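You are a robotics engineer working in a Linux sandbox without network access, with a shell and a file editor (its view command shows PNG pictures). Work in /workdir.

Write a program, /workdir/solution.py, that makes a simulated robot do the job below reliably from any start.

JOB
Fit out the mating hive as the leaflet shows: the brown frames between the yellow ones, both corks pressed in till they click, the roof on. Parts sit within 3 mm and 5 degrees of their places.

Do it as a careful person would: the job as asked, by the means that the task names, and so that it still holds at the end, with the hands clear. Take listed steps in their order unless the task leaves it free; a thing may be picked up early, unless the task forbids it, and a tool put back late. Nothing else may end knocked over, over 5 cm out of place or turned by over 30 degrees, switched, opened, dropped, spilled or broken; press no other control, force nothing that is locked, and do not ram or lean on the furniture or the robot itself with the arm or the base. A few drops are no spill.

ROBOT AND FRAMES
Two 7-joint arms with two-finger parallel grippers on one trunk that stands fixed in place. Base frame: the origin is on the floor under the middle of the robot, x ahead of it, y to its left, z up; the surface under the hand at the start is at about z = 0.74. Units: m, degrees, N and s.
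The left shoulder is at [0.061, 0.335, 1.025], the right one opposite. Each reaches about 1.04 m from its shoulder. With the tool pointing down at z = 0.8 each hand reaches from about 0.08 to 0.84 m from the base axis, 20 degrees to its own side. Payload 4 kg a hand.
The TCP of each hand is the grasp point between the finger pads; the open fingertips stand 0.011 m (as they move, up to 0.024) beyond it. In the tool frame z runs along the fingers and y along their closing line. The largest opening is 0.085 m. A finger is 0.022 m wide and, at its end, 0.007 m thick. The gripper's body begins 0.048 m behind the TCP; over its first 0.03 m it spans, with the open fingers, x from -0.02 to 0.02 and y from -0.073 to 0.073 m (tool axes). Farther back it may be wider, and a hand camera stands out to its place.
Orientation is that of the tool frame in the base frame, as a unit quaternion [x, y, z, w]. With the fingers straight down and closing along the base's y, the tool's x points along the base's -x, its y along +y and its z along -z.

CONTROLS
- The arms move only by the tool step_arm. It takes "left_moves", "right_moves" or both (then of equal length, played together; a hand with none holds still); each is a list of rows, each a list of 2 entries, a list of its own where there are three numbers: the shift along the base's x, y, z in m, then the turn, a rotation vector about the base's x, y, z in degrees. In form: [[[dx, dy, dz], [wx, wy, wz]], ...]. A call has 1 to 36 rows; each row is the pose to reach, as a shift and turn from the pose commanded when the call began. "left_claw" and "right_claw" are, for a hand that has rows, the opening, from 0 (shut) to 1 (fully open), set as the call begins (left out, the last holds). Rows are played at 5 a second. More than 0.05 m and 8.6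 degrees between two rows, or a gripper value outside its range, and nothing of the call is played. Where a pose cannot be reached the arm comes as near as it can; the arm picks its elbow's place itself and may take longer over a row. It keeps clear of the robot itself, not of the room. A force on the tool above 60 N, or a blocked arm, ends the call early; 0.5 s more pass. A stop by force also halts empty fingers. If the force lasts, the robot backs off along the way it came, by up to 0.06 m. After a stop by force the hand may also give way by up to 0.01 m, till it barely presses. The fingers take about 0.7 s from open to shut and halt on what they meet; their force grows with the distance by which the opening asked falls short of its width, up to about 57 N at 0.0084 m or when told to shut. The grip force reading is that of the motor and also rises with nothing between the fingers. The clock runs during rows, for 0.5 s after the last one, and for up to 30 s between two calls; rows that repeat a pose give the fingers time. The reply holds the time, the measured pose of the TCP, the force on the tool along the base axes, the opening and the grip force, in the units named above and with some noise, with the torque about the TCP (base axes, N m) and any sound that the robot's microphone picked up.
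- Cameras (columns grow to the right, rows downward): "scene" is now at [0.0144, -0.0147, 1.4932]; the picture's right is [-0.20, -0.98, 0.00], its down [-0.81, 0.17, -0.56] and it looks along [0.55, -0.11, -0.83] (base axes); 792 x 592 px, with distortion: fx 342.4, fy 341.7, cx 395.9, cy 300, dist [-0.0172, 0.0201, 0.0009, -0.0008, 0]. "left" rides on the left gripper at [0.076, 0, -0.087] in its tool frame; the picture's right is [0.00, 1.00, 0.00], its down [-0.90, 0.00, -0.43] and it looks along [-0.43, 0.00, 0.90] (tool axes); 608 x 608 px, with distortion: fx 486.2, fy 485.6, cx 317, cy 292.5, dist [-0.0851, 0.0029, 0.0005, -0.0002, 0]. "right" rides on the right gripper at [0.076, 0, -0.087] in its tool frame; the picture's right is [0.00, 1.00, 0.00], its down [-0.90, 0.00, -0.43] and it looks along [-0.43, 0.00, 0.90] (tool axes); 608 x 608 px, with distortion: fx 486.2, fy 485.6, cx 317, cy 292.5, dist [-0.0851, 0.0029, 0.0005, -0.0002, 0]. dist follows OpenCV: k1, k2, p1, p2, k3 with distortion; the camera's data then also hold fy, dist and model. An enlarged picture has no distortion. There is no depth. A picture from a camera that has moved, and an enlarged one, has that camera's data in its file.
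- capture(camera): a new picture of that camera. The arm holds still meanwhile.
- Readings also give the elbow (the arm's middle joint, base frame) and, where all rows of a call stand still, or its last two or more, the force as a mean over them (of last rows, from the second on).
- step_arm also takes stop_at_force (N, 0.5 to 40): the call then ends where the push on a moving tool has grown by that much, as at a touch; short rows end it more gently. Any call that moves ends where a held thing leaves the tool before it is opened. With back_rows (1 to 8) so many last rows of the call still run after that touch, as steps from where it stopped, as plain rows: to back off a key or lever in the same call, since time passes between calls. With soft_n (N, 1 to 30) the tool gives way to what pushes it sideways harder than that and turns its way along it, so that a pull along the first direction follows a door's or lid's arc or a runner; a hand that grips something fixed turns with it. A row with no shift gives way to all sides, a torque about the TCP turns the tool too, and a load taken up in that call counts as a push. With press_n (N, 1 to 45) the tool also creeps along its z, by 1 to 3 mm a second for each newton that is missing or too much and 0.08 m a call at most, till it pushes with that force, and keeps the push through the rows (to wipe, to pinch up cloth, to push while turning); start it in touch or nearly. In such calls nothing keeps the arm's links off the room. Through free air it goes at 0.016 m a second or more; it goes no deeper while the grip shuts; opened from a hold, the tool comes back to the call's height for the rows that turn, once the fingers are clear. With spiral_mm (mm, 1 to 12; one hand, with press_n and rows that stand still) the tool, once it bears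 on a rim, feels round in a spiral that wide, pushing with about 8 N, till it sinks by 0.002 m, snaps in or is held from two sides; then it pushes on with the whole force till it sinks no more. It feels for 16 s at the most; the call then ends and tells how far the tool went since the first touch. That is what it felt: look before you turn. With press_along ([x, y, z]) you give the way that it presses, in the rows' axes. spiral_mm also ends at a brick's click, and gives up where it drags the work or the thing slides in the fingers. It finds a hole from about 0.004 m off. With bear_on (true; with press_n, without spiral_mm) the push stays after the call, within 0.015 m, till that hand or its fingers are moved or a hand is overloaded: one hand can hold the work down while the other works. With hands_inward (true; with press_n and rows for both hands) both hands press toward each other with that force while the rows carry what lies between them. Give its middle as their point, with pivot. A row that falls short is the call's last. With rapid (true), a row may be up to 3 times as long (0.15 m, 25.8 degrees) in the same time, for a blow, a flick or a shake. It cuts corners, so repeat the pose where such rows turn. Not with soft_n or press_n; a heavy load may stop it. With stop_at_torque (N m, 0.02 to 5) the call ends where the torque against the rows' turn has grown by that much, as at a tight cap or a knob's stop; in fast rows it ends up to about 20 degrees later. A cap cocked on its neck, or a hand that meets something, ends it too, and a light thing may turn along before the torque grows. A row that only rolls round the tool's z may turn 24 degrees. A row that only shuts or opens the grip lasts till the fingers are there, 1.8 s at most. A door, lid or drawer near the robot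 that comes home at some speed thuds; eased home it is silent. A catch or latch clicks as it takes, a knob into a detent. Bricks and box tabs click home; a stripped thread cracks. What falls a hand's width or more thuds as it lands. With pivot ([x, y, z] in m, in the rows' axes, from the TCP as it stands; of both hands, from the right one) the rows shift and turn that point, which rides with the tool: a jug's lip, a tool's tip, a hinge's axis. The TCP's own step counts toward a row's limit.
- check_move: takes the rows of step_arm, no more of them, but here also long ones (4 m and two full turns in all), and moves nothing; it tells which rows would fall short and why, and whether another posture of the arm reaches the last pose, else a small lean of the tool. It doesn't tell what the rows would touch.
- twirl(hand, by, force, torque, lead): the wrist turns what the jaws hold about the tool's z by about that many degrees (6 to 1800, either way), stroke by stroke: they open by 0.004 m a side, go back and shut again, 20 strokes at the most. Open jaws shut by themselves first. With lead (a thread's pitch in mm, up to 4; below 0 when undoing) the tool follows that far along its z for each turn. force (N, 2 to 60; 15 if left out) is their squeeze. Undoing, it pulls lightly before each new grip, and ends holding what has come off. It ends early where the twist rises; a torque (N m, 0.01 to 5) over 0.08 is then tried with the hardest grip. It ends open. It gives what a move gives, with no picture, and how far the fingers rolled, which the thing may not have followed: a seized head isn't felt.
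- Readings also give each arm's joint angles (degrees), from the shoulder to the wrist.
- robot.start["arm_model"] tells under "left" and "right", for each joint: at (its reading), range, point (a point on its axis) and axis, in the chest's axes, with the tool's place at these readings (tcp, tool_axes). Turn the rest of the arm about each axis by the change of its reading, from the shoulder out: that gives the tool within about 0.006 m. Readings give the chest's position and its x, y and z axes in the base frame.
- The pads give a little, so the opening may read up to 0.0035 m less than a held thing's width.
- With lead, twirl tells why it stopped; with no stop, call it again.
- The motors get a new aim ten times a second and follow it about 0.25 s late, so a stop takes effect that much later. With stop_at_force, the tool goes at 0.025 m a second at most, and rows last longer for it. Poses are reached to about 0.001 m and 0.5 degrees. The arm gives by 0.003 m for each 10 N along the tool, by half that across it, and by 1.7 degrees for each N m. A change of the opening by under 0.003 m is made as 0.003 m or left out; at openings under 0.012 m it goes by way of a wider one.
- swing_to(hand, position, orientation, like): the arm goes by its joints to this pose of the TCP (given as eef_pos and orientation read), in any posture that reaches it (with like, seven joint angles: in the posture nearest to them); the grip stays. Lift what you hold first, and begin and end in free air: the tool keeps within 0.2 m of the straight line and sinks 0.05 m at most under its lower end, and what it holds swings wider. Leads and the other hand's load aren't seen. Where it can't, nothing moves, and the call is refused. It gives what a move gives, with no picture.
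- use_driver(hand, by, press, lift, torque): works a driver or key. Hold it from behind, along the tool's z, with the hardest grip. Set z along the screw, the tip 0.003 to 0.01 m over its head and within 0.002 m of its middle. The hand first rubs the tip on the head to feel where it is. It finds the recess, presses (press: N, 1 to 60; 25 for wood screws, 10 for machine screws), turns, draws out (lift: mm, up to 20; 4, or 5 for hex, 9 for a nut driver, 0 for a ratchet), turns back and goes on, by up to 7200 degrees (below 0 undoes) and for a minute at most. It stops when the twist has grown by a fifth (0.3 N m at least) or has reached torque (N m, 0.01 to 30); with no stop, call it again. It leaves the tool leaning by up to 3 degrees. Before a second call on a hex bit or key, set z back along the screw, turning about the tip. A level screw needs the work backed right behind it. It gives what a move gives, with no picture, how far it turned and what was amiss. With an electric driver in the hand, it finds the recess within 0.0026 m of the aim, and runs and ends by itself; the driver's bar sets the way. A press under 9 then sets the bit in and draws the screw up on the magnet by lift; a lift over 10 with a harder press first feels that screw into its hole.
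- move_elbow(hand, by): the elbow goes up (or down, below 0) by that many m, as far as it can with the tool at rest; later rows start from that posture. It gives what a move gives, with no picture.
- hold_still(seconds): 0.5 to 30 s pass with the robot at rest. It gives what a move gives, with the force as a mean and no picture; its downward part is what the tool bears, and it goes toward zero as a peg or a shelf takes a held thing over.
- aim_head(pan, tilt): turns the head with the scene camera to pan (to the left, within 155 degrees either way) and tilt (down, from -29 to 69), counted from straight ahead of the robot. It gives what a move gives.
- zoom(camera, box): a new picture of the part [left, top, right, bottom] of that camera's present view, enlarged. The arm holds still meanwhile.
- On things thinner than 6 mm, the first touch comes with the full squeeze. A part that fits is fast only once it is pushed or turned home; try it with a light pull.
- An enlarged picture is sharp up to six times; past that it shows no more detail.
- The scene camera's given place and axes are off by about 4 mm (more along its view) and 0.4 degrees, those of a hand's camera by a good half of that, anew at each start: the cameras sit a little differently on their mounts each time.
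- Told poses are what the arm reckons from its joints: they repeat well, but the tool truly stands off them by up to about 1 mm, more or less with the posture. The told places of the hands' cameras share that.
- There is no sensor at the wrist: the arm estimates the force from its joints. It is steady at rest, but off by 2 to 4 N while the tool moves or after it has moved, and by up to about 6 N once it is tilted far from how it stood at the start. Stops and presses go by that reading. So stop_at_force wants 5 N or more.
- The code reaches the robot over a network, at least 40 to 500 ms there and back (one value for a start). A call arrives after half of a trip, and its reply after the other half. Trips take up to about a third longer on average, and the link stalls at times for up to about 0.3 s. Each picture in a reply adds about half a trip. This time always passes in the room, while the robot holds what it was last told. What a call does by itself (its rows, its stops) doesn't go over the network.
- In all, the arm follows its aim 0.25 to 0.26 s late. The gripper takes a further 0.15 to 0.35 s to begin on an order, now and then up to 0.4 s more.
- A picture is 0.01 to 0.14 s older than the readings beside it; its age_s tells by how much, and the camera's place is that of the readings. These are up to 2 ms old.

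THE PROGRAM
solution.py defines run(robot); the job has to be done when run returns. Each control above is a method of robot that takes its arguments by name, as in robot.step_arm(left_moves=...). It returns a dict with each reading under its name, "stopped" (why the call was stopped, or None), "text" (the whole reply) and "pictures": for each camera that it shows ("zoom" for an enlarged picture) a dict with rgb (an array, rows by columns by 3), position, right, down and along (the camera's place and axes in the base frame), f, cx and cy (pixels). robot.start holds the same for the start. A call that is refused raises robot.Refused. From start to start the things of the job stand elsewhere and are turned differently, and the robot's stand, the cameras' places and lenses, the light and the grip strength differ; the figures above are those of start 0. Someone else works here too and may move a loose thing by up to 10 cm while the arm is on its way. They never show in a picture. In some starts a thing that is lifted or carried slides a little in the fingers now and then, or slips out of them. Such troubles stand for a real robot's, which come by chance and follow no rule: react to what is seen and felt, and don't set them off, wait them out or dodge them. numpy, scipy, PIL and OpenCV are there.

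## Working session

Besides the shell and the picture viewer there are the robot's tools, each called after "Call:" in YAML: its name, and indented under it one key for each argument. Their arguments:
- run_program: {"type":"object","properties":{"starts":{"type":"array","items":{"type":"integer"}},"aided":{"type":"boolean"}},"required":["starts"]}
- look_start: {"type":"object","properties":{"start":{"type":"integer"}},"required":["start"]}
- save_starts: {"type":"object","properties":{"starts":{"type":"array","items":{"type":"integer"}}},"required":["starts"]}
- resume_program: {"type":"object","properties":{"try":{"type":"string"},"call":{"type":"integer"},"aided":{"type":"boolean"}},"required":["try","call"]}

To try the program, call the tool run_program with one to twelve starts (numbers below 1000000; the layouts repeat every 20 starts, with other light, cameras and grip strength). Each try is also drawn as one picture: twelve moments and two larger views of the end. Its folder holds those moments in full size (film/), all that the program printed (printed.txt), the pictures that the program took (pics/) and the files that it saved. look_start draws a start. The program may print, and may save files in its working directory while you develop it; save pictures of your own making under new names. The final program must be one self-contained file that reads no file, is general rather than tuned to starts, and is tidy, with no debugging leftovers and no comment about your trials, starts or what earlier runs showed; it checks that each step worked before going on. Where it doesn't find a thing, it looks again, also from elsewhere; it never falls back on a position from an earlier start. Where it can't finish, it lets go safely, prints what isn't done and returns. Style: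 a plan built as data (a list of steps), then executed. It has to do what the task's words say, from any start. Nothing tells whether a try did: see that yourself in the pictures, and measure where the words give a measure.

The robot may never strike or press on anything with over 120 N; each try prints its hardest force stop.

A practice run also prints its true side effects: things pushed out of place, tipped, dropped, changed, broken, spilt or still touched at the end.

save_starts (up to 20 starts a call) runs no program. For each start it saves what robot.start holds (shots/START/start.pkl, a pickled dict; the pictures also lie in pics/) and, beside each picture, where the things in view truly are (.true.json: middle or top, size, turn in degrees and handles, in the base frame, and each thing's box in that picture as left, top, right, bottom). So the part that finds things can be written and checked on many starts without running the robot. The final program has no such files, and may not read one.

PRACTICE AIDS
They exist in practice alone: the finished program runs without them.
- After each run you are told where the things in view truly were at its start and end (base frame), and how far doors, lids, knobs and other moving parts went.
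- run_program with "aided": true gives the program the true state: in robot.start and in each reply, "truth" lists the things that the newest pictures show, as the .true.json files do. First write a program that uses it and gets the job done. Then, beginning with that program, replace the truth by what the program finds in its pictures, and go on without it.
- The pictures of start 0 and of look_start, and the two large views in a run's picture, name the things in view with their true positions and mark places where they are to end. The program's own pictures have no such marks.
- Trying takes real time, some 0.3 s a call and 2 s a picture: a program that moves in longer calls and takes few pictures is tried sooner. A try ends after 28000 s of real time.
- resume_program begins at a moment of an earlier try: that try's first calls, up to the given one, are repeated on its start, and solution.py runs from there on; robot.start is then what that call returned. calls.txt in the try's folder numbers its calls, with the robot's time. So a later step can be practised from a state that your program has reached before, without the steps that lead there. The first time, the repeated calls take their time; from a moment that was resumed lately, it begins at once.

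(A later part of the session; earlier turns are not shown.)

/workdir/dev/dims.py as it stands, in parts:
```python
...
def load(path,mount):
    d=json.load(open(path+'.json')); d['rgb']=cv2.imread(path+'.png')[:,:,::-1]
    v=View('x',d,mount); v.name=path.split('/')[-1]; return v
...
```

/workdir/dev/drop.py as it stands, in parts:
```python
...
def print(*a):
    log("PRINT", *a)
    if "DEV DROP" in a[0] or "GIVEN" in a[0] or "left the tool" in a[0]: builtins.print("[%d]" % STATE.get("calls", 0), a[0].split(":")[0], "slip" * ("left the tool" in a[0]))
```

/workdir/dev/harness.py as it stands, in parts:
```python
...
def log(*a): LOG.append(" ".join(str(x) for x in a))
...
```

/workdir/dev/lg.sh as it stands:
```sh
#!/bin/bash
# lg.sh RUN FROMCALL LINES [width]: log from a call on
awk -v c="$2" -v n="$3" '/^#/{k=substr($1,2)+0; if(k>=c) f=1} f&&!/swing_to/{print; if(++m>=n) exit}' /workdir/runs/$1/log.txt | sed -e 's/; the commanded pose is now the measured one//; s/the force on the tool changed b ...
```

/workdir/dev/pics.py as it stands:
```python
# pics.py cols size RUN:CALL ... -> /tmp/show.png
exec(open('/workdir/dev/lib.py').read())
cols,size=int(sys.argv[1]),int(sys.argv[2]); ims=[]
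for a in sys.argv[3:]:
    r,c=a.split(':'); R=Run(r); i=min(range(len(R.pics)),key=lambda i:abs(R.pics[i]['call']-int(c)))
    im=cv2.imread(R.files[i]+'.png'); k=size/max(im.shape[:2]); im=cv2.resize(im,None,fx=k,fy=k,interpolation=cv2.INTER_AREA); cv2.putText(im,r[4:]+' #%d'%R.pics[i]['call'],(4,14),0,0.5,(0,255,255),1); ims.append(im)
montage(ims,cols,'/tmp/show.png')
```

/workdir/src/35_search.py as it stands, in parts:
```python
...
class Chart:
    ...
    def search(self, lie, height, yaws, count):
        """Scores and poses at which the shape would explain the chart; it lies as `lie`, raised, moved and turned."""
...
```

Call:
run_program:
  starts: [102,104,110,100,107,111]
  aided: true

```text
start 102: the program ran to its end; ended at 1885 s after 833 calls; force stops 0; side effects: none; picture: runs/022_start102/film.png
truly, at the start (base frame, m): mating hive middle [0.612, 0.02, 0.802], turned -100.0 degrees; foundation frame middle [0.685, 0.354, 0.811], turned -96.0 degrees; comb frame middle [0.695, 0.454, 0.811], turned -96.0 degrees; comb frame middle [0.69, 0.404, 0.811], turned -96.0 degrees; foundation frame middle [0.68, 0.304, 0.811], turned -96.0 degrees; queen grid middle [0.676, 0.263, 0.807], turned -96.0 degrees; syrup feeder middle [0.52, 0.361, 0.79], turned -112.0 degrees; feeder float middle [0.409, 0.355, 0.791], turned -121.0 degrees; entrance gate middle [0.426, 0.122, 0.745], turned -67.0 degrees; crown board middle [0.692, -0.302, 0.752], turned 81.0 degrees; hive roof middle [0.472, -0.299, 0.781], turned -96.0 degrees; feed hole cork middle [0.447, 0.025, 0.751], turned -58.0 degrees; feed hole cork middle [0.448, -0.102, 0.751], turned -84.0 degrees; gate rest middle [0.46, 0.215, 0.753], turned -90.0 degrees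; frame holder middle [0.686, 0.364, 0.802], turned -96.0 degrees
truly, at the end (base frame, m): mating hive middle [0.595, -0.005, 0.802], turned -100.0 degrees; comb frame middle [0.777, 0.117, 0.77], turned 169.0 degrees; queen grid middle [0.671, 0.205, 0.743], turned -94.0 degrees; entrance gate middle [0.533, 0.036, 0.783], turned -100.0 degrees; crown board middle [0.611, -0.008, 0.876], turned 80.0 degrees; hive roof middle [0.513, -0.063, 0.872], turned 68.0 degrees; feed hole cork middle [0.597, -0.086, 0.876], turned -124.0 degrees; feed hole cork middle [0.625, 0.07, 0.876], turned -64.0 degrees
[76] entrance gate 
[155] queen grid 
[203] queen grid slip
[312] GIVEN UP queen grid 
[407] first brown frame 
[463] GIVEN UP first brown frame 
[482] second brown frame 
[716] second cork 
[825] roof 
[829] GIVEN UP roof

start 104: the program ran to its end; ended at 1142 s after 525 calls; force stops 0; side effects: none; picture: runs/022_start104/film.png
truly, at the start (base frame, m): mating hive middle [0.516, 0.011, 0.802], turned -92.0 degrees; foundation frame middle [0.624, 0.28, 0.811], turned -105.0 degrees; comb frame middle [0.649, 0.377, 0.811], turned -105.0 degrees; comb frame middle [0.637, 0.329, 0.811], turned -105.0 degrees; foundation frame middle [0.611, 0.232, 0.811], turned -105.0 degrees; queen grid middle [0.601, 0.192, 0.807], turned -105.0 degrees; syrup feeder middle [0.408, 0.302, 0.79], turned -9.0 degrees; feeder float middle [0.375, 0.404, 0.791], turned -83.0 degrees; entrance gate middle [0.343, 0.069, 0.745], turned -99.0 degrees; crown board middle [0.6, -0.387, 0.752], turned -90.0 degrees; hive roof middle [0.401, -0.297, 0.781], turned -98.0 degrees; feed hole cork middle [0.342, -0.027, 0.751], turned 35.0 degrees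; feed hole cork middle [0.341, -0.107, 0.751], turned 119.0 degrees; frame holder middle [0.626, 0.29, 0.802], turned -105.0 degrees; gate rest middle [0.36, 0.165, 0.753], turned -90.0 degrees
truly, at the end (base frame, m): mating hive middle [0.516, 0.011, 0.802], turned -92.0 degrees; entrance gate middle [0.449, 0.043, 0.783], turned -92.0 degrees; crown board middle [0.532, 0.011, 0.876], turned -91.0 degrees; hive roof middle [0.533, 0.011, 0.895], turned -92.0 degrees; feed hole cork middle [0.53, -0.068, 0.876], turned 123.0 degrees; feed hole cork middle [0.534, 0.09, 0.876], turned -133.0 degrees
[105] queen grid 
[219] first brown frame

start 110: the program ran to its end; ended at 1548 s after 679 calls; force stops 0; side effects: none; picture: runs/022_start110/film.png
truly, at the start (base frame, m): mating hive middle [0.563, -0.069, 0.802], turned -90.0 degrees; foundation frame middle [0.688, 0.199, 0.811], turned -80.0 degrees; comb frame middle [0.671, 0.298, 0.811], turned -80.0 degrees; comb frame middle [0.679, 0.249, 0.811], turned -80.0 degrees; foundation frame middle [0.697, 0.15, 0.811], turned -80.0 degrees; queen grid middle [0.704, 0.109, 0.807], turned -80.0 degrees; syrup feeder middle [0.458, 0.222, 0.79], turned -66.0 degrees; feeder float middle [0.414, 0.03, 0.791], turned -43.0 degrees; entrance gate middle [0.753, -0.08, 0.745], turned 104.0 degrees; crown board middle [0.864, -0.345, 0.752], turned 167.0 degrees; hive roof middle [0.46, -0.351, 0.781], turned -90.0 degrees; feed hole cork middle [0.42, -0.066, 0.751], turned 131.0 degrees; feed hole cork middle [0.403, -0.154, 0.751], turned -99.0 degrees
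truly, at the end (base frame, m): mating hive middle [0.564, -0.068, 0.802], turned -90.0 degrees; syrup feeder middle [0.418, 0.174, 0.776], turned -37.0 degrees; feeder float middle [0.414, 0.03, 0.791], turned -43.0 degrees; entrance gate middle [0.495, -0.038, 0.783], turned -90.0 degrees; crown board middle [0.579, -0.067, 0.876], turned -90.0 degrees; hive roof middle [0.579, -0.067, 0.895], turned 90.0 degrees; feed hole cork middle [0.579, 0.012, 0.876], turned 101.0 degrees; feed hole cork middle [0.579, -0.146, 0.876], turned -29.0 degrees
[63] entrance gate 
[171] feeder 
[231] GIVEN UP feeder 
[231] GIVEN UP float 
[306] first yellow frame 
[408] second yellow frame 
[621] roof

start 100: the program ran to its end; ended at 1013 s after 406 calls; force stops 0; side effects: mh frame is still touched; picture: runs/022_start100/film.png
truly, at the start (base frame, m): mating hive middle [0.568, -0.096, 0.802], turned -79.0 degrees; foundation frame middle [0.558, 0.212, 0.811], turned -82.0 degrees; comb frame middle [0.545, 0.311, 0.811], turned -82.0 degrees; comb frame middle [0.552, 0.261, 0.811], turned -82.0 degrees; foundation frame middle [0.565, 0.162, 0.811], turned -82.0 degrees; queen grid middle [0.571, 0.121, 0.807], turned -82.0 degrees; syrup feeder middle [0.383, 0.233, 0.79], turned 30.0 degrees; feeder float middle [0.387, -0.024, 0.791], turned 116.0 degrees; entrance gate middle [0.79, 0.121, 0.745], turned 0.0 degrees; crown board middle [0.641, -0.402, 0.752], turned -90.0 degrees; hive roof middle [0.434, -0.433, 0.781], turned -96.0 degrees; feed hole cork middle [0.393, -0.147, 0.751], turned -79.0 degrees; feed hole cork middle [0.328, -0.164, 0.751], turned -86.0 degrees; frame holder middle [0.557, 0.221, 0.802], turned -82.0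 degrees; gate rest middle [0.41, 0.065, 0.753], turned -90.0 degrees
truly, at the end (base frame, m): mating hive middle [0.568, -0.096, 0.802], turned -79.0 degrees; foundation frame middle [0.558, 0.212, 0.811], turned -82.0 degrees; comb frame middle [0.575, -0.046, 0.811], turned -79.0 degrees; comb frame middle [0.38, 0.193, 0.951], turned 130.0 degrees; foundation frame middle [0.565, 0.162, 0.811], turned -82.0 degrees; queen grid middle [0.593, -0.139, 0.807], turned -79.0 degrees; syrup feeder middle [0.599, -0.168, 0.802], turned -79.0 degrees; feeder float middle [0.598, -0.167, 0.807], turned 102.0 degrees; entrance gate middle [0.495, -0.08, 0.783], turned -79.0 degrees; crown board middle [0.641, -0.402, 0.752], turned -90.0 degrees; hive roof middle [0.434, -0.433, 0.781], turned -96.0 degrees; feed hole cork middle [0.393, -0.147, 0.751], turned -79.0 degrees; feed hole cork middle [0.328, -0.164, 0.751], turned -86.0 degrees; gate rest middle [0.41, 0.065, 0.753], turned -90.0 degrees; frame holder middle [0.557, 0.221, 0.802], turned -82.0 degrees
[58] entrance gate 
[228] float 
[316] second brown frame 
[367] GIVEN UP second brown frame 
[378] GIVEN UP first yellow frame 
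[389] GIVEN UP second yellow frame 
[400] GIVEN UP crown board 
[400] GIVEN UP first cork 
[400] GIVEN UP second cork 
[400] GIVEN UP roof

start 107: the program ran to its end; ended at 2347 s after 927 calls; force stops 0; side effects: none; picture: runs/022_start107/film.png
truly, at the start (base frame, m): mating hive middle [0.506, -0.144, 0.802], turned -89.0 degrees; foundation frame middle [0.621, 0.143, 0.811], turned -80.0 degrees; comb frame middle [0.604, 0.242, 0.811], turned -80.0 degrees; comb frame middle [0.612, 0.193, 0.811], turned -80.0 degrees; foundation frame middle [0.629, 0.094, 0.811], turned -80.0 degrees; queen grid middle [0.636, 0.053, 0.807], turned -80.0 degrees; syrup feeder middle [0.462, 0.222, 0.79], turned 18.0 degrees; feeder float middle [0.302, 0.188, 0.791], turned 113.0 degrees; entrance gate middle [0.337, 0.302, 0.745], turned 134.0 degrees; crown board middle [0.667, -0.476, 0.752], turned -72.0 degrees; hive roof middle [0.36, -0.441, 0.781], turned -90.0 degrees; feed hole cork middle [0.367, -0.05, 0.751], turned -65.0 degrees; feed hole cork middle [0.365, -0.169, 0.751], turned -86.0 degrees; gate rest middle [0.36, 0.065, 0.753], turned -90.0 degrees; frame holder middle [0.619, 0.153, 0.802], turned -80.0 degrees
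truly, at the end (base frame, m): mating hive middle [0.507, -0.144, 0.802], turned -89.0 degrees; entrance gate middle [0.439, -0.115, 0.783], turned -89.0 degrees; crown board middle [0.524, -0.143, 0.876], turned -88.0 degrees; hive roof middle [0.523, -0.143, 0.895], turned 91.0 degrees; feed hole cork middle [0.521, -0.064, 0.876], turned -53.0 degrees
[58] entrance gate 
[138] queen grid 
[216] feeder 
[416] float slip
[479] second brown frame 
[585] second yellow frame 
[663] crown board 
[777] second cork 
[883] roof

start 111: the program ran to its end; ended at 300 s after 111 calls; force stops 0; side effects: mh gate is still touched; picture: runs/022_start111/film.png
truly, at the start (base frame, m): mating hive middle [0.427, 0.097, 0.802], turned -89.0 degrees; foundation frame middle [0.533, 0.357, 0.811], turned -100.0 degrees; comb frame middle [0.551, 0.456, 0.811], turned -100.0 degrees; comb frame middle [0.542, 0.407, 0.811], turned -100.0 degrees; foundation frame middle [0.525, 0.308, 0.811], turned -100.0 degrees; queen grid middle [0.517, 0.267, 0.807], turned -100.0 degrees; syrup feeder middle [0.353, 0.568, 0.79], turned -22.0 degrees; feeder float middle [0.278, 0.349, 0.791], turned -41.0 degrees; entrance gate middle [0.277, 0.154, 0.745], turned -125.0 degrees; crown board middle [0.642, -0.149, 0.752], turned -175.0 degrees; hive roof middle [0.314, -0.238, 0.781], turned -95.0 degrees; feed hole cork middle [0.233, 0.07, 0.751], turned -75.0 degrees; feed hole cork middle [0.287, -0.008, 0.751], turned -82.0 degrees; frame holder middle [0.535, 0.367, 0.802], turned -100.0 degrees; gate rest middle [0.31, 0.265, 0.753], turned -90.0 degrees; beeswax cake middle [0.82, 0.58, 0.76], turned -90.0 degrees
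truly, at the end (base frame, m): mating hive middle [0.427, 0.097, 0.802], turned -89.0 degrees; foundation frame middle [0.533, 0.357, 0.811], turned -100.0 degrees; comb frame middle [0.551, 0.456, 0.811], turned -100.0 degrees; comb frame middle [0.542, 0.407, 0.811], turned -100.0 degrees; foundation frame middle [0.525, 0.308, 0.811], turned -100.0 degrees; queen grid middle [0.517, 0.267, 0.807], turned -100.0 degrees; syrup feeder middle [0.353, 0.568, 0.79], turned -22.0 degrees; feeder float middle [0.278, 0.349, 0.791], turned -41.0 degrees; entrance gate middle [0.45, -0.068, 1.029], turned -180.0 degrees; crown board middle [0.642, -0.149, 0.752], turned -175.0 degrees; hive roof middle [0.314, -0.238, 0.781], turned -95.0 degrees; feed hole cork middle [0.233, 0.07, 0.751], turned -75.0 degrees; feed hole cork middle [0.287, -0.008, 0.751], turned -82.0 degrees; gate rest middle [0.31, 0.265, 0.753], turned -90.0 degrees; frame holder middle [0.535, 0.367, 0.802], turned -100.0 degrees
[58] entrance gate 
[108] GIVEN UP entrance gate 
[108] GIVEN UP queen grid 
[108] GIVEN UP feeder 
[108] GIVEN UP float 
[108] GIVEN UP first brown frame 
[108] GIVEN UP second brown frame 
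[108] GIVEN UP first yellow frame 
[108] GIVEN UP second yellow frame 
[108] GIVEN UP crown board 
[108] GIVEN UP first cork 
[108] GIVEN UP second cork 
[108] GIVEN UP roof
```

```bash
cd /workdir; cat > dev/brief.sh <<'EOF'
#!/bin/bash
# brief.sh RUN FROMCALL LINES [width]: only decisions, searches and troubles
awk -v c="$2" -v n="$3" '/^#/{k=substr($1,2)+0; if(k>=c) f=1} f&&(/^  >|PRINT|REFUSED|change|Error|STOP.*(block|over|left the)/||/search.* 0\.[4-9]/){print "["k"]" $0; if(++m>=n) exit}' /workdir/runs/$1/log.txt | cut -c1-${4:-150} | uniq -f1
EOF
chmod +x dev/brief.sh; dev/brief.sh 022_start111 58 30; echo; dev/brief.sh 022_start100 316 30
```

```text
[58]PRINT entrance gate: DEV DROP
[60]   change 348 marks (332,-48,740)
[65]   search33 on_table entrance gate 0.69 (329,-51,751) yaw -63 up(-0.00,-1.00,0.00) e(0.0,-0.2,-0.0)/0.4 2.7s
[65]   search33 at entrance gate 0.69 (329,-51,751) yaw -63 up(-0.01,-1.00,0.00) e(0.1,-0.3,-0.2)/0.5 0.1s
[68]   search34 on_table entrance gate 0.69 (329,-51,751) yaw -63 up(-0.00,-1.00,0.00) e(-0.1,-0.3,0.0)/0.4 3.1s
[68]   search34 at entrance gate 0.69 (329,-51,751) yaw -62 up(-0.01,-1.00,0.01) e(-0.2,-0.3,0.1)/0.5 0.2s
[68]   search34 anyhow entrance gate 0.70 (329,-51,751) yaw -63 up(-0.01,-1.00,0.01) e(-0.2,-0.3,0.1)/0.5 45.7s
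[68]  > take entrance gate left cost 8.5 (0, -18, 53) tilt 15 strain 1.0 crowd 0.1 drop 0 swivel 0
[85]  > hand_over
[102]PRINT entrance gate: the left hand did not get where it should (out of reach)
[102]  > hand_over
[103]PRINT entrance gate: the left hand did not get where it should (out of reach)
[103]  > hand_over
[104]PRINT entrance gate: the left hand did not get where it should (out of reach)
[104]  > hand_over
[105]PRINT entrance gate: the left hand did not get where it should (out of reach)
[105]  > hand_over
[106]PRINT entrance gate: the left hand did not get where it should (out of reach)
[106]  > hand_over
[107]PRINT entrance gate: the left hand did not get where it should (out of reach)
[107]  > hand_over
[108]PRINT entrance gate: the left hand did not get where it should (out of reach)
[108]PRINT GIVEN UP entrance gate
[108]  > set_aside
[108]PRINT queen grid: there is no room to lay the entrance gate down
[108]  > set_aside
[108]PRINT queen grid: there is no room to lay the entrance gate down
[108]  > set_aside
[108]PRINT queen grid: there is no room to lay the entrance gate down

[316]PRINT second brown frame: DEV DROP
[318]   change 961 marks (564,87,752) (628,302,760)
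[323]   search119 at second brown frame 0.41 (567,74,751) yaw -102 up(-1.00,0.03,-0.08) e(-1.1,0.0,-21.4)/-18.5 0.1s
[323]   search119 anyhow second brown frame 0.73 (568,73,772) yaw 96 up(-0.88,-0.00,0.48) e(0.4,-0.9,-0.0)/0.2 40.7s
[323]   search119 anyhow second brown frame 0.73 (568,73,772) yaw -84 up(0.88,0.00,0.48) e(0.4,-0.9,-0.0)/0.2 40.1s
[326]   search120 on_table second brown frame 0.42 (568,75,749) yaw 96 up(-1.00,-0.00,0.01) e(-0.4,1.4,-22.7)/-0.3 3.8s
[326]   search120 at second brown frame 0.73 (568,73,772) yaw -84 up(0.88,0.00,0.48) e(0.5,-0.6,-0.2)/0.4 0.3s
[326]  > take second brown frame left cost 5.7 (0, 68.5, 97) tilt 41 strain 1.9 crowd 0.1 drop 0 swivel 0
[343]  > hand_over
[360]PRINT second brown frame: the left hand did not get where it should (out of reach)
[361]  > put second brown frame right cost 1.2 (0, 0, 99) tilt 0 strain 0.8 crowd 0.4 drop 0 swivel 0
[362]PRINT second brown frame: the left hand did not get where it should (out of reach)
[362]  > put second brown frame right cost 2.2 (0, 0, 99) tilt 0 strain 1.8 crowd 0.4 drop 0 swivel 0
[363]PRINT second brown frame: the left hand did not get where it should (out of reach)
[363]  > put second brown frame right cost 3.7 (0, 0, 99) tilt 0 strain 3.3 crowd 0.4 drop 0 swivel 0
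[364]PRINT second brown frame: the left hand did not get where it should (out of reach)
[364]  > put second brown frame right cost 5.7 (0, 0, 99) tilt 0 strain 5.3 crowd 0.4 drop 0 swivel 0
[365]PRINT second brown frame: the left hand did not get where it should (out of reach)
[365]  > hand_over
[366]PRINT second brown frame: the left hand did not get where it should (out of reach)
[366]  > hand_over
[367]PRINT second brown frame: the left hand did not get where it should (out of reach)
[367]PRINT GIVEN UP second brown frame
[367]  > set_aside
[368]PRINT first yellow frame: the left hand did not get where it should (out of reach)
[368]  > set_aside
[369]PRINT first yellow frame: the left hand did not get where it should (out of reach)
[369]  > set_aside
[370]PRINT first yellow frame: the left hand did not get where it should (out of reach)
[370]  > set_aside
```

```bash
cd /workdir && dev/lg.sh 022_start111 84 32 210 | grep -v "  fit"; echo;  dev/lg.sh 022_start100 354 14 210 | grep -v "  fit"; grep -a -m3 -n "out of reach\|short" runs/022_start111/calls.txt
```

```text
#84 t224 L n1 d(0.0,0.0,0.0) claw=0.0 at(343,-45,777) err(0.1,0.1,0.3) 0.2deg F(-1,-0,-1) gap13.9
#85 t226 L n7 d(0.0,0.0,40.0)  at(343,-45,817) err(0.3,0.1,0.2) 0.4deg F(-1,1,-2) gap13.9
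===== entrance gate cpu 93
  > hand_over
#86 t234 L n22 d(106.8,-3.6,238.6)  at(450,-49,1056) err(0.3,0.4,0.5) 0.1deg F(-3,2,4) gap13.9 j(-34,81,-90,114,176,-10,86)
#90 t236 L n1 d(0.0,0.2,-0.3)  at(450,-49,1055) err(-0.2,0.1,0.4) 0.2deg F(-1,2,5) gap13.9
#91 t237 R n1 d(0.0,0.0,0.0) claw=0.75 at(280,-550,1120) err(-0.3,-0.2,0.0) 0.5deg F(2,0,-0) gap63.9
#92 t241 R n16 d(169.7,376.5,-74.2)  at(449,-173,1046) err(-0.7,0.3,0.0) 0.5deg F(-0,3,-1) gap63.9 j(-34,42,-19,111,-64,86,-31)
#93 t242 R n3 d(0.1,49.8,-3.2)  at(450,-124,1043) err(-0.2,0.0,0.0) 0.2deg F(0,4,-1) gap63.9
#98 t249 R n18 d(0.6,29.9,-3.5) force=8.0 at(450,-94,1039) err(-0.3,0.1,-0.1) 0.4deg F(1,2,0) gap63.9
#99 t251 R n1 d(0.0,0.0,0.0) claw=0.0 at(451,-94,1039) err(0.1,-0.2,0.0) 0.1deg F(1,2,-1) gap50.0
#100 t252 L n1 d(0.0,0.0,0.0) claw=0.31 at(450,-49,1054) err(0.2,0.1,-0.7) 0.2deg F(-2,1,6) gap25.7
#101 t253 L n5 d(-0.3,69.8,4.8)  at(449,21,1060) err(-0.5,-0.1,0.2) 0.2deg F(-2,2,5) gap25.7
#102 t257 L n16 d(-169.7,528.9,60.2)  at(315,442,1108) err(35.0,-108.2,-12.2) 21.7deg F(-1,-2,2) gap25.7 j(-64,9,-37,90,175,-98,175)
PRINT entrance gate: the left hand did not get where it should (out of reach)
===== entrance gate cpu 94
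  > hand_over
#103 t258 L n5 d(-35.0,108.2,12.2)  at(315,442,1108) err(35.2,-108.5,-12.4) 21.7deg F(-2,-2,2) gap25.7 j(-64,9,-37,90,175,-98,175)
PRINT entrance gate: the left hand did not get where it should (out of reach)
===== entrance gate cpu 94
  > hand_over
#104 t259 L n5 d(-35.2,108.5,12.4)  at(315,442,1109) err(35.2,-107.6,-11.2) 21.7deg F(-0,-2,1) gap25.7 j(-64,9,-37,90,176,-98,175)
PRINT entrance gate: the left hand did not get where it should (out of reach)
===== entrance gate cpu 94
  > hand_over
#105 t260 L n5 d(-35.2,107.6,11.2)  at(316,443,1108) err(36.3,-107.4,-11.6) 21.6deg F(-1,1,2) gap25.7 j(-64,9,-37,90,175,-98,175)
PRINT entrance gate: the left hand did not get where it should (out of reach)
===== entrance gate cpu 95
  > hand_over
#106 t262 L n5 d(-36.3,107.4,11.6)  at(316,442,1108) err(36.4,-107.5,-11.5) 21.6deg F(-1,1,2) gap25.7 j(-64,9,-37,90,175,-98,175)

#356 t948 R n17 d(0.6,19.2,-20.7) force=8.0 at(381,143,975) err(0.5,-0.7,0.2) 0.3deg F(-1,0,-0) gap30.1
#357 t949 R n1 d(0.0,0.0,0.0) claw=0.0 at(381,143,975) err(0.3,-0.7,0.2) 0.2deg F(-1,-0,-1) gap19.9
#358 t951 L n1 d(0.0,0.0,0.0) claw=0.26 at(439,198,998) err(0.2,-0.8,0.5) 0.4deg F(0,1,-1) gap21.7
#359 t953 L n5 d(-0.4,49.1,49.9)  at(438,247,1049) err(-0.2,-1.0,1.4) 0.3deg F(2,0,-1) gap21.7
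#360 t954 L n11 d(-158.1,302.2,72.4)  at(429,263,1053) err(148.9,-286.7,-67.4) 45.9deg F(0,-0,-1) gap21.7 j(-70,38,-80,101,176,-66,175)
PRINT second brown frame: the left hand did not get where it should (out of reach)
#361 t955 R n2 d(0.0,0.0,24.0)  at(381,143,998) err(0.3,-0.3,-0.1) 0.2deg F(-0,0,-1) gap19.9
===== second brown frame cpu 293
  > put second brown frame right cost 1.2 (0, 0, 99) tilt 0 strain 0.8 crowd 0.4 drop 0 swivel 0
#362 t957 L n11 d(-148.9,286.7,67.4)  at(412,294,1061) err(132.3,-256.3,-58.8) 40.6deg F(3,-1,-1) gap21.7 j(-75,34,-81,100,176,-70,175)
PRINT second brown frame: the left hand did not get where it should (out of reach)
===== second brown frame cpu 293
  > put second brown frame right cost 2.2 (0, 0, 99) tilt 0 strain 1.8 crowd 0.4 drop 0 swivel 0
#363 t958 L n10 d(-132.3,256.3,58.8)  at(407,303,1064) err(127.5,-247.0,-55.5) 38.8deg F(1,-0,-0) gap21.7 j(-77,32,-80,100,175,-72,175)
```

```bash
cd /workdir && dev/brief.sh 022_start102 155 42 140 | grep -v "search.*\(on_table\| at \)"; echo; dev/brief.sh 022_start102 407 24 140 | grep -v "search.*\(on_table\| at \)"; echo; dev/brief.sh 022_start102 825 14; echo; dev/brief.sh 022_start110 171 16 | grep -v "search.*\(on_table\| at \)"
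```

```text
[155]PRINT queen grid: DEV DROP
[157]   change 729 marks (736,222,749) (631,376,781)
[165]  > slide frame holder left cost 7.0 (-15, -66, 112) tilt 0 strain 0.1 crowd 0.0 drop 0 swivel 0
[185]  > take queen grid left cost 7.0 (0, -35, 104) tilt 5 strain 3.0 crowd 0.0 drop 0 swivel 0
[203]#203 t441 L n11 d(0.0,0.0,149.9)  at(713,233,777) err(-0.2,-0.4,-135.7) 0.3deg F(1,1,1) gap7.6 j(-5,64,-19,54,5,62,-1) STOP stopped in 
[203]PRINT queen grid: the left hand was stopped on its way up (stopped in row 3 (left hand): the held thing left the tool; the commanded po
[206]   change 11 marks
[214]  > slide queen grid left cost 20.0 (2, 0, 55) tilt 29 strain 2.0 crowd 0.3 drop 0 swivel 0
[235]  > slide frame holder left cost 20.0 (-15, -66, 112) tilt 10 strain 0.1 crowd 0.0 drop 0 swivel 0
[256]  > take queen grid left cost 7.8 (0, -35, 104) tilt 11 strain 2.9 crowd 0.0 drop 0 swivel 0
[276]PRINT queen grid: the fingers did not close on it
[277]  > take queen grid left cost 8.3 (0, -35, 104) tilt 11 strain 3.4 crowd 0.0 drop 0 swivel 0
[287]PRINT queen grid: it lies elsewhere than was thought
[290]  > slide queen grid left cost 7.7 (2, 0, 55) tilt 1 strain 0.2 crowd 0.0 drop 0 swivel 0
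[309]PRINT GIVEN UP queen grid
[309]  > slide frame holder left cost 7.7 (-15, -66, 112) tilt 10 strain 0.1 crowd 0.0 drop 0 swivel 0
[330]  > take feeder left cost 0.3 (0, 30.1, 92) tilt 8 strain 0.0 crowd 0.0 drop 0 swivel 0
[348]  > put feeder left cost 0.3 (0, 30.1, 92) tilt 8 strain 0.3 crowd 0.0 drop 0 swivel 0
[356]  > take float left cost 0.9 (0, 0, 94.5) tilt 20 strain 0.0 crowd 0.0 drop 0 swivel 0
[374]  > put float left cost 0.8 (0, 0, 94.5) tilt 20 strain 0.5 crowd 0.4 drop 0 swivel 0
[385]  > take first brown frame left cost 0.2 (0, 0, 97) tilt 10 strain 0.2 crowd 0.0 drop 0 swivel 0
[402]  > put first brown frame left cost 0.0 (0, 0, 97) tilt 10 strain 0.0 crowd 0.0 drop 0 swivel 0
[407]PRINT first brown frame: DEV DROP
[409]   change 749 marks (778,158,763) (638,450,755) (637,236,741)
[414]   search131 anyhow first brown frame 0.70 (776,128,771) yaw 171 up(0.92,-0.38,0.06) e(-0.9,0.7,-0.5)/0.2 37.1s

[407]PRINT first brown frame: DEV DROP
[409]   change 749 marks (778,158,763) (638,450,755) (637,236,741)
[414]   search131 anyhow first brown frame 0.70 (776,128,771) yaw 171 up(0.92,-0.38,0.06) e(-0.9,0.7,-0.5)/0.2 37.1s
[414]   search131 anyhow first brown frame 0.70 (776,128,771) yaw -9 up(-0.92,0.38,0.06) e(-0.9,0.7,-0.5)/0.2 34.2s
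[417]PRINT first brown frame: no hand can bring it to its place
[421]   change 751 marks (775,160,762) (640,451,758)
[425]   search136 anyhow first brown frame 0.72 (776,128,772) yaw 171 up(0.92,-0.38,0.06) e(-1.1,0.8,0.3)/-0.3 31.5s
[425]   search136 anyhow first brown frame 0.72 (776,128,772) yaw 171 up(0.92,-0.38,0.06) e(-1.1,0.8,0.3)/-0.3 30.7s
[428]PRINT first brown frame: no hand can bring it to its place
[432]   change 743 marks (774,157,765) (640,462,757) (635,245,742)
[436]   search141 anyhow first brown frame 0.55 (771,127,776) yaw 169 up(0.92,-0.39,0.08) e(-6.0,0.2,3.9)/-1.9 30.3s
[436]   search141 anyhow first brown frame 0.71 (776,128,772) yaw -9 up(-0.92,0.38,0.06) e(-1.3,0.6,0.2)/0.2 30.4s
[439]   search142 anyhow first brown frame 0.70 (776,128,772) yaw -9 up(-0.92,0.38,0.06) e(-0.8,0.5,-0.1)/-0.5 31.3s
[439]PRINT first brown frame: no hand can bring it to its place
[443]   change 753 marks (771,161,763) (643,456,756)

[825]PRINT roof: DEV DROP
[826]PRINT roof: the right hand did not get where it should (out of reach)
[829]PRINT GIVEN UP roof
[830]REFUSED swing_to was refused: it found no way there; nothing moved
[830]PRINT clearing the hands: swing_to was refused: it found no way there; nothing moved
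[830]PRINT The hive is fitted out.

[171]PRINT feeder: DEV DROP
[173]   change 1010 marks (415,173,742) (493,239,740)
[181]   search76 anyhow feeder 0.56 (418,174,776) yaw -38 up(-0.95,0.01,-0.30) e(-0.1,-0.2,0.1)/-1.4 40.3s
[181]  > take feeder right cost 6.4 (-9, -56.7, 94) tilt 58 strain 1.9 crowd 0.0 drop 0 swivel 0
[189]PRINT feeder: the right hand did not get where it should (out of reach)
[189]  > take feeder right cost 6.7 (-9, -30.1, 94) tilt 58 strain 2.1 crowd 0.0 drop 0 swivel 0
[195]PRINT feeder: the right hand did not get where it should (out of reach)
[195]  > take feeder right cost 6.9 (-9, -56.7, 94) tilt 58 strain 2.4 crowd 0.0 drop 0 swivel 0
[201]PRINT feeder: the right hand did not get where it should (out of reach)
[201]  > take feeder right cost 7.2 (-9, -30.1, 94) tilt 58 strain 2.6 crowd 0.0 drop 0 swivel 0
[207]PRINT feeder: the right hand did not get where it should (out of reach)
[207]  > take feeder right cost 7.9 (-9, -56.7, 94) tilt 58 strain 3.4 crowd 0.0 drop 0 swivel 0
[213]PRINT feeder: the right hand did not get where it should (out of reach)
[213]  > take feeder right cost 8.2 (-9, -30.1, 94) tilt 58 strain 3.6 crowd 0.0 drop 0 swivel 0
```

```bash
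cd /workdir && dev/lg.sh 022_start110 186 6 230 | grep -v "  fit"; dev/lg.sh 022_start102 822 10 230 | grep -v "  fit"; dev/lg.sh 022_start102 198 7 200; dev/lg.sh 022_start102 224 14 200 | grep -v "  fit"; dev/lg.sh 022_start102 268 10 200;  python3 dev/pics.py 3 500 022_start102:164 022_start102:213 022_start102:255 022_start102:286 022_start102:413 022_start102:416 2>&1 | tail -3
```

```text
#188 t457 R n1 d(0.0,0.0,0.0) claw=0.19 at(280,-550,1120) err(0.0,0.0,0.0) 0.0deg F(0,2,-1) gap15.8
#189 t466 R n21 d(40.6,725.7,-213.7)  at(318,122,922) err(-2.6,-53.6,15.9) 4.2deg F(2,3,1) gap15.8 j(78,54,-12,69,51,96,-137)
PRINT feeder: the right hand did not get where it should (out of reach)
===== feeder cpu 151
  > take feeder right cost 6.7 (-9, -30.1, 94) tilt 58 strain 2.1 crowd 0.0 drop 0 swivel 0
#190 t472 R n20 d(-37.6,-672.3,198.1)  at(279,-551,1120) err(-0.7,-0.9,-0.1) 0.2deg F(-0,1,-1) gap15.8 j(59,-28,70,95,26,95,-9)
#822 t1874 R n3 d(15.0,31.8,-19.9) claw=0.36 at(593,-43,1023) err(-15.8,-31.3,19.0) 19.2deg F(-1,0,1) gap31.6
#823 t1875 R n1 d(0.0,0.0,0.0) claw=0.37 at(593,-43,1023) err(-0.1,-0.0,0.1) 0.0deg F(-0,0,1) gap31.6
#824 t1876 R n4 d(0.0,0.0,0.0)  at(593,-43,1023) err(-0.1,-0.0,0.1) 0.0deg F(-1,0,1) gap31.6
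#825 t1878 R n1 d(0.0,0.0,0.0) claw=0.0 at(593,-43,1023) err(-0.1,0.0,0.1) 0.0deg F(-1,0,1) gap0.0
PRINT roof: DEV DROP
===== roof cpu 711
#826 t1878 R n18 d(-313.4,-507.2,97.1)  at(592,-43,1032) err(312.0,507.4,-88.1) 81.2deg F(-2,2,0) gap0.0 j(5,75,-126,58,-83,-118,175)
PRINT roof: the right hand did not get where it should (out of reach)
===== roof cpu 711
#827 t1879 R n17 d(-312.0,-507.4,88.1)  at(591,-43,1042) err(310.8,507.0,-77.9) 81.3deg F(-0,2,-0) gap0.0 j(5,74,-126,58,-84,-118,176)
#198 t434 L n4 d(-0.1,-0.1,-5.9) force=8.0 at(714,240,794) err(0.1,0.6,0.6) 0.2deg F(0,2,1) gap20.4
   fit64 tol1.5 queen grid 0.71 mv2.1/1.8 e(0.1,1.2,3.0)/-88.2
#201 t439 L n18 d(-1.0,-5.8,-30.2) force=8.0 at(714,235,767) err(0.8,1.2,4.5) 0.6deg F(-1,2,7) gap20.9
#202 t440 L n1 d(0.0,0.0,0.0) claw=0.11 at(714,233,768) err(1.4,-0.3,5.2) 0.3deg F(0,3,8) gap12.5
#203 t441 L n11 d(0.0,0.0,149.9)  at(713,233,777) err(-0.2,-0.4,-135.7) 0.3deg F(1,1,1) gap7.6 j(-5,64,-19,54,5,62,-1) STOP row 3 (left hand): the held thing left the tool
PRINT queen grid: the left hand was stopped on its way up (row 3 (left hand): the held thing left the tool)
#204 t444 L n10 d(0.0,0.0,139.0)  at(713,233,916) err(0.3,-0.3,-0.2) 0.0deg F(1,2,0) gap9.7 j(-4,56,-19,45,3,79,-3)
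#225 t496 L n36 d(0.2,-0.3,-123.3) force=8.0 at(746,201,794) err(-0.0,0.3,0.4) 0.3deg F(0,0,1) gap50.4 j(-5,72,-13,36,-17,76,100)
#226 t496 L n1 d(0.0,-0.1,-1.6) force=8.0 at(746,201,792) err(-0.0,0.2,-0.3) 0.2deg F(-1,-0,2) gap50.4
#229 t501 L n16 d(-0.5,-12.1,-22.1) force=8.0 at(745,188,770) err(-0.1,-0.4,0.2) 0.3deg F(0,-0,0) gap50.4
#230 t502 L n1 d(0.0,0.0,0.0) claw=0.59 at(745,189,770) err(0.1,-0.1,0.6) 0.2deg F(0,-0,0) gap50.4
#231 t504 L n7 d(0.0,0.0,0.0) n=12 along=[ 0  0 -1] at(746,188,768) err(1.0,-0.2,-1.5) 0.3deg F(-3,1,12) gap50.8
time_s: 504.1
left_eef_pos: [0.7461, 0.1885, 0.7685]
left_orientation: [-0.655, 0.713, -0.17, -0.184]
left_wrist_force: [-3.2, 1.4, 12.3]
left_mean force: [-2.4, 1.1, 9.78]
left_moment: [0.04, 0.28, 0.14]
left_finger_gap: 0.0508
left_grip_force: 2.7
#268 t578 L n36 d(0.2,-0.1,-123.2) force=8.0 at(714,243,794) err(0.2,0.7,-0.6) 0.4deg F(2,0,1) gap20.4 j(1,62,-3,52,-9,67,6)
#269 t579 L n1 d(-0.0,-0.1,-1.4) force=8.0 at(714,243,793) err(0.2,0.7,0.2) 0.4deg F(1,0,1) gap20.4
   fit81 tol1.5 queen grid 0.68 mv0.5/0.1 e(0.1,0.8,1.0)/2.1
#272 t584 L n17 d(-0.2,-6.1,-29.9) force=8.0 at(714,237,767) err(0.8,0.7,3.9) 0.2deg F(-0,3,7) gap20.9
#273 t585 L n1 d(0.0,0.0,0.0) claw=0.11 at(716,238,771) err(2.6,1.7,7.9) 0.2deg F(-1,3,11) gap8.0
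#274 t587 L n1 d(0.0,0.0,0.0) claw=0.25 at(716,239,769) err(2.5,1.9,6.5) 0.2deg F(1,0,0) gap21.1
#275 t588 L n3 d(-2.0,3.9,24.0)  at(711,241,786) err(-2.3,-1.6,-6.7) 0.2deg F(0,1,-0) gap21.1
#276 t589 L n1 d(2.3,1.6,6.7)  at(714,242,793) err(-0.2,-0.3,0.0) 0.4deg F(2,-1,-1) gap21.1
PRINT queen grid: the fingers did not close on it
#277 t591 L n9 d(0.0,0.0,123.5)  at(714,242,917) err(0.4,-0.4,0.4) 0.3deg F(1,0,0) gap21.1 j(2,56,-3,42,-9,83,3)
```

View /tmp/show.png

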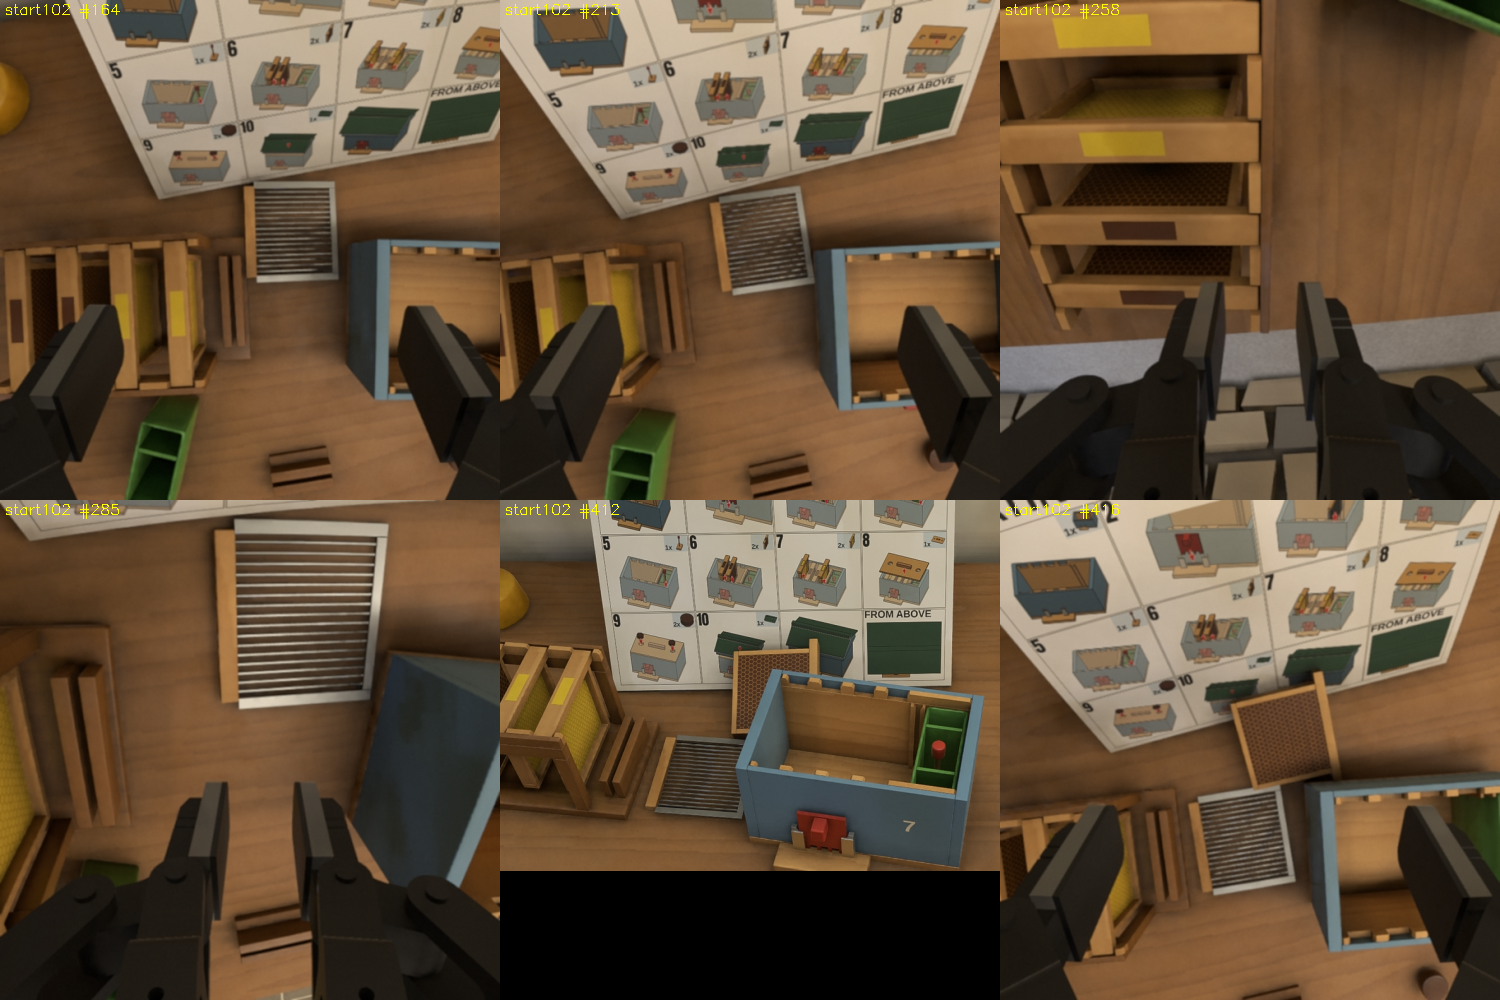

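```bash
cd /workdir && dev/lg.sh 022_start102 796 32 200 | grep -v "  fit"; grep -h " j(" runs/02[02]_*/log.txt | sed -E 's/.* j\(([^)]*)\).*/\1/' | awk -F, '{n++; if($6<10) a++; if($3>100||$3<-100) b++; if($5>120||$5<-120) c++; if($7>165||$7<-165) d++} END{print n,a,b,c,d}'
```

```text
#796 t1821 R n1 d(0.0,0.0,0.0) claw=1.0 at(594,-86,971) err(-0.3,-0.2,-0.8) 0.3deg F(-2,-1,1) gap85.3
===== done second cork True miss 0.6 mm 1.6 deg
===== roof cpu 703
  > take roof right cost 0.2 (0, 0, 76) tilt 10 strain 0.0 crowd 0.0 drop 0 swivel 0
#800 t1827 R n17 d(-314.8,-463.7,148.7)  at(279,-550,1120) err(-1.1,-0.4,-0.5) 0.5deg F(-1,2,-0) gap85.3 j(-99,47,-121,92,-138,-110,145)
===== roof cpu 704
  > take roof right cost 0.7 (0, 0, 76) tilt 10 strain 0.3 crowd 0.0 drop 0 swivel 0
#803 t1829 R n1 d(0.0,0.0,0.0) claw=0.38 at(279,-550,1120) err(-0.5,-0.0,-0.4) 0.4deg F(-1,2,-1) gap32.1
#804 t1832 R n16 d(191.3,243.0,-135.5)  at(436,-349,1008) err(-34.8,-41.9,23.8) 19.0deg F(-2,1,2) gap32.1 j(-45,77,-132,101,-116,-118,175)
PRINT roof: the right hand did not get where it should (out of reach)
===== roof cpu 704
  > take roof right cost 2.2 (0, 0, 76) tilt 10 strain 1.0 crowd 0.0 drop 0 swivel 0
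#805 t1836 R n13 d(-156.2,-201.1,111.8)  at(279,-551,1120) err(-1.0,-0.7,0.2) 0.3deg F(0,2,-1) gap32.1 j(-100,46,-120,92,-139,-109,147)
===== roof cpu 704
  > take roof right cost 4.7 (0, 0, 76) tilt 10 strain 2.3 crowd 0.0 drop 0 swivel 0
#808 t1840 R n1 d(0.0,0.0,0.0) claw=0.38 at(279,-550,1120) err(-0.6,-0.4,0.1) 0.2deg F(0,2,-1) gap32.1
#809 t1842 R n12 d(192.8,258.4,-135.7)  at(472,-291,984) err(-0.5,0.5,-0.4) 0.2deg F(0,0,1) gap32.1 j(-25,31,-58,94,-146,-78,44)
#812 t1852 R n36 d(-0.4,0.4,-123.4) force=8.0 at(472,-291,860) err(-0.2,-0.1,-0.5) 0.3deg F(-1,0,3) gap32.1 j(-20,40,-50,105,-135,-62,34)
#813 t1852 R n1 d(0.0,0.0,-1.4) force=8.0 at(472,-292,860) err(-0.2,-0.3,0.2) 0.3deg F(-2,1,2) gap32.1
#816 t1857 R n16 d(0.2,-4.3,-24.5) force=8.0 at(472,-296,835) err(-0.3,0.2,0.0) 0.2deg F(-1,0,1) gap32.1
#817 t1859 R n1 d(0.0,0.0,0.0) claw=0.0 at(472,-296,835) err(-0.3,0.2,0.0) 0.3deg F(-0,0,1) gap16.0
#818 t1861 R n7 d(0.0,0.0,40.0)  at(471,-296,875) err(-0.6,-0.4,0.0) 0.1deg F(-0,-0,-4) gap16.0
===== roof cpu 706
  > put roof right cost 2.4 (0, 0, 76) tilt 10 strain 2.4 crowd 0.0 drop 0 swivel 0
#819 t1866 R n27 d(137.3,284.3,129.0)  at(594,-43,1024) err(-15.3,-31.4,20.6) 19.6deg F(1,2,-3) gap16.0 j(2,72,-115,59,-93,-111,175)
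PRINT roof: the right hand did not get where it should (out of reach)
===== roof cpu 706
  > put roof right cost 4.4 (0, 0, 76) tilt 10 strain 4.4 crowd 0.0 drop 0 swivel 0
#820 t1870 R n5 d(15.3,31.4,-20.6)  at(594,-43,1024) err(-15.1,-31.7,20.0) 19.6deg F(0,0,-2) gap16.0
1242 71 44 64 63
```

```bash
cd /workdir && for f in runs/02[02]_*/log.txt; do awk -v f=$f '/^  >/{act=$0} / j\(/{s=$0; sub(/.* j\(/,"",s); sub(/\).*/,"",s); split(s,a,","); h=$3; if(a[6]<8 && !(fl[h])) {print f, act; print "    " substr(prev[h],1,170); print "    " substr($0,1,170)}; fl[h]=(a[6]<8); prev[h]=$0}' $f; done | sed -E 's/err\([^)]*\) [0-9.]+deg F\([^)]*\) //' | cut -c1-150; grep -c REFUSED runs/02[02]_*/log.txt | tr '\n' ' '; python3 - <<'EOF'
import pickle
d=pickle.load(open('/workdir/shots/0/start.pkl','rb'))
for j in d['arm_model']['left']['joints'] if 'joints' in d['arm_model']['left'] else []: print(j)
print({k:v for k,v in d['arm_model']['left'].items() if k!='joints'})
EOF
```

```text
runs/022_start100/log.txt   > hand_over
    #343 t921 L n12 d(0.0,0.0,150.8)  at(487,97,959) gap10.1 j(26,39,-43,94,63,86,92)
    #344 t928 L n25 d(-48.5,102.9,38.8)  at(439,199,998) gap10.1 j(-60,43,-75,108,176,-50,176)
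runs/022_start102/log.txt   > hand_over
    #737 t1718 L n36 d(0.9,1.3,-123.3) force=8.0 at(346,-44,791) gap45.2 j(44,47,-29,98,45,54,-137)
    #744 t1739 L n16 d(29.6,59.8,76.9)  at(380,19,882) gap32.3 j(-46,100,-73,127,29,7,-100)
runs/022_start102/log.txt   > put second cork right cost 0.6 (0, 0, 16) tilt 0 strain 0.2 crowd 0.4 drop 0 swivel 0
    #750 t1748 R n23 d(99.6,451.2,-228.2)  at(379,-99,891) gap47.2 j(-13,59,0,127,-77,82,-84)
    #762 t1779 R n36 d(209.3,-65.1,150.0)  at(589,-84,1032) gap31.2 j(1,53,-75,55,-126,-98,130)
runs/022_start111/log.txt   > hand_over
    #79 t217 L n36 d(-0.8,-2.3,-123.5) force=8.0 at(338,-49,802) gap26.4 j(48,43,-25,101,44,49,54)
    #86 t234 L n22 d(106.8,-3.6,238.6)  at(450,-49,1056) gap13.9 j(-34,81,-90,114,176,-10,86)
runs/020_start109/log.txt:0 runs/020_start113/log.txt:0 runs/020_start114/log.txt:0 runs/020_start115/log.txt:0 runs/020_start116/log.txt:0 runs/020_start117/log.txt:0 runs/020_start118/log.txt:0 runs/020_start119/log.txt:0 runs/022_start100/log.txt:0 runs/022_start102/log.txt:3 runs/022_start104/log.txt:0 runs/022_start107/log.txt:0 runs/022_start110/log.txt:0 runs/022_start111/log.txt:0 {'at': [7.12, 18.37, -29.49, 75.83, 8.91, 87.97, 144.24], 'range': [[-175.0, 175.0], [-126.0, 126.0], [-175.0, 175.0], [2.0, 145.0], [-175.0, 175.0], [-117.0, 117.0], [-175.0, 175.0]], 'point': [[0.06, 0.33, -0.1284], [0.0607, 0.3353, 0.0], [0.1273, 0.3334, 0.1997], [0.1894, 0.3201, 0.4003], [0.3551, 0.1936, 0.3943], [0.441, 0.1317, 0.3907], [0.4411, 0.1314, 0.2232]], 'axis': [[0.0, 0.0, -1.0], [0.1239, 0.9923, 0.0], [0.3128, -0.0391, 0.949], [0.5715, 0.8058, -0.1552], [0.8122, -0.5824, -0.0337], [0.5828, 0.8126, -0.0004], [0.0012, -0.0013, -1.0]], 'slides': [False, False, False, False, False, False, False], 'tcp': [0.4413, 0.1312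, 0.0812], 'tool_axes': [[-1.0, -0.0021, -0.0012], [-0.0021, 1.0, -0.0013], [0.0012, -0.0013, -1.0]]}
```

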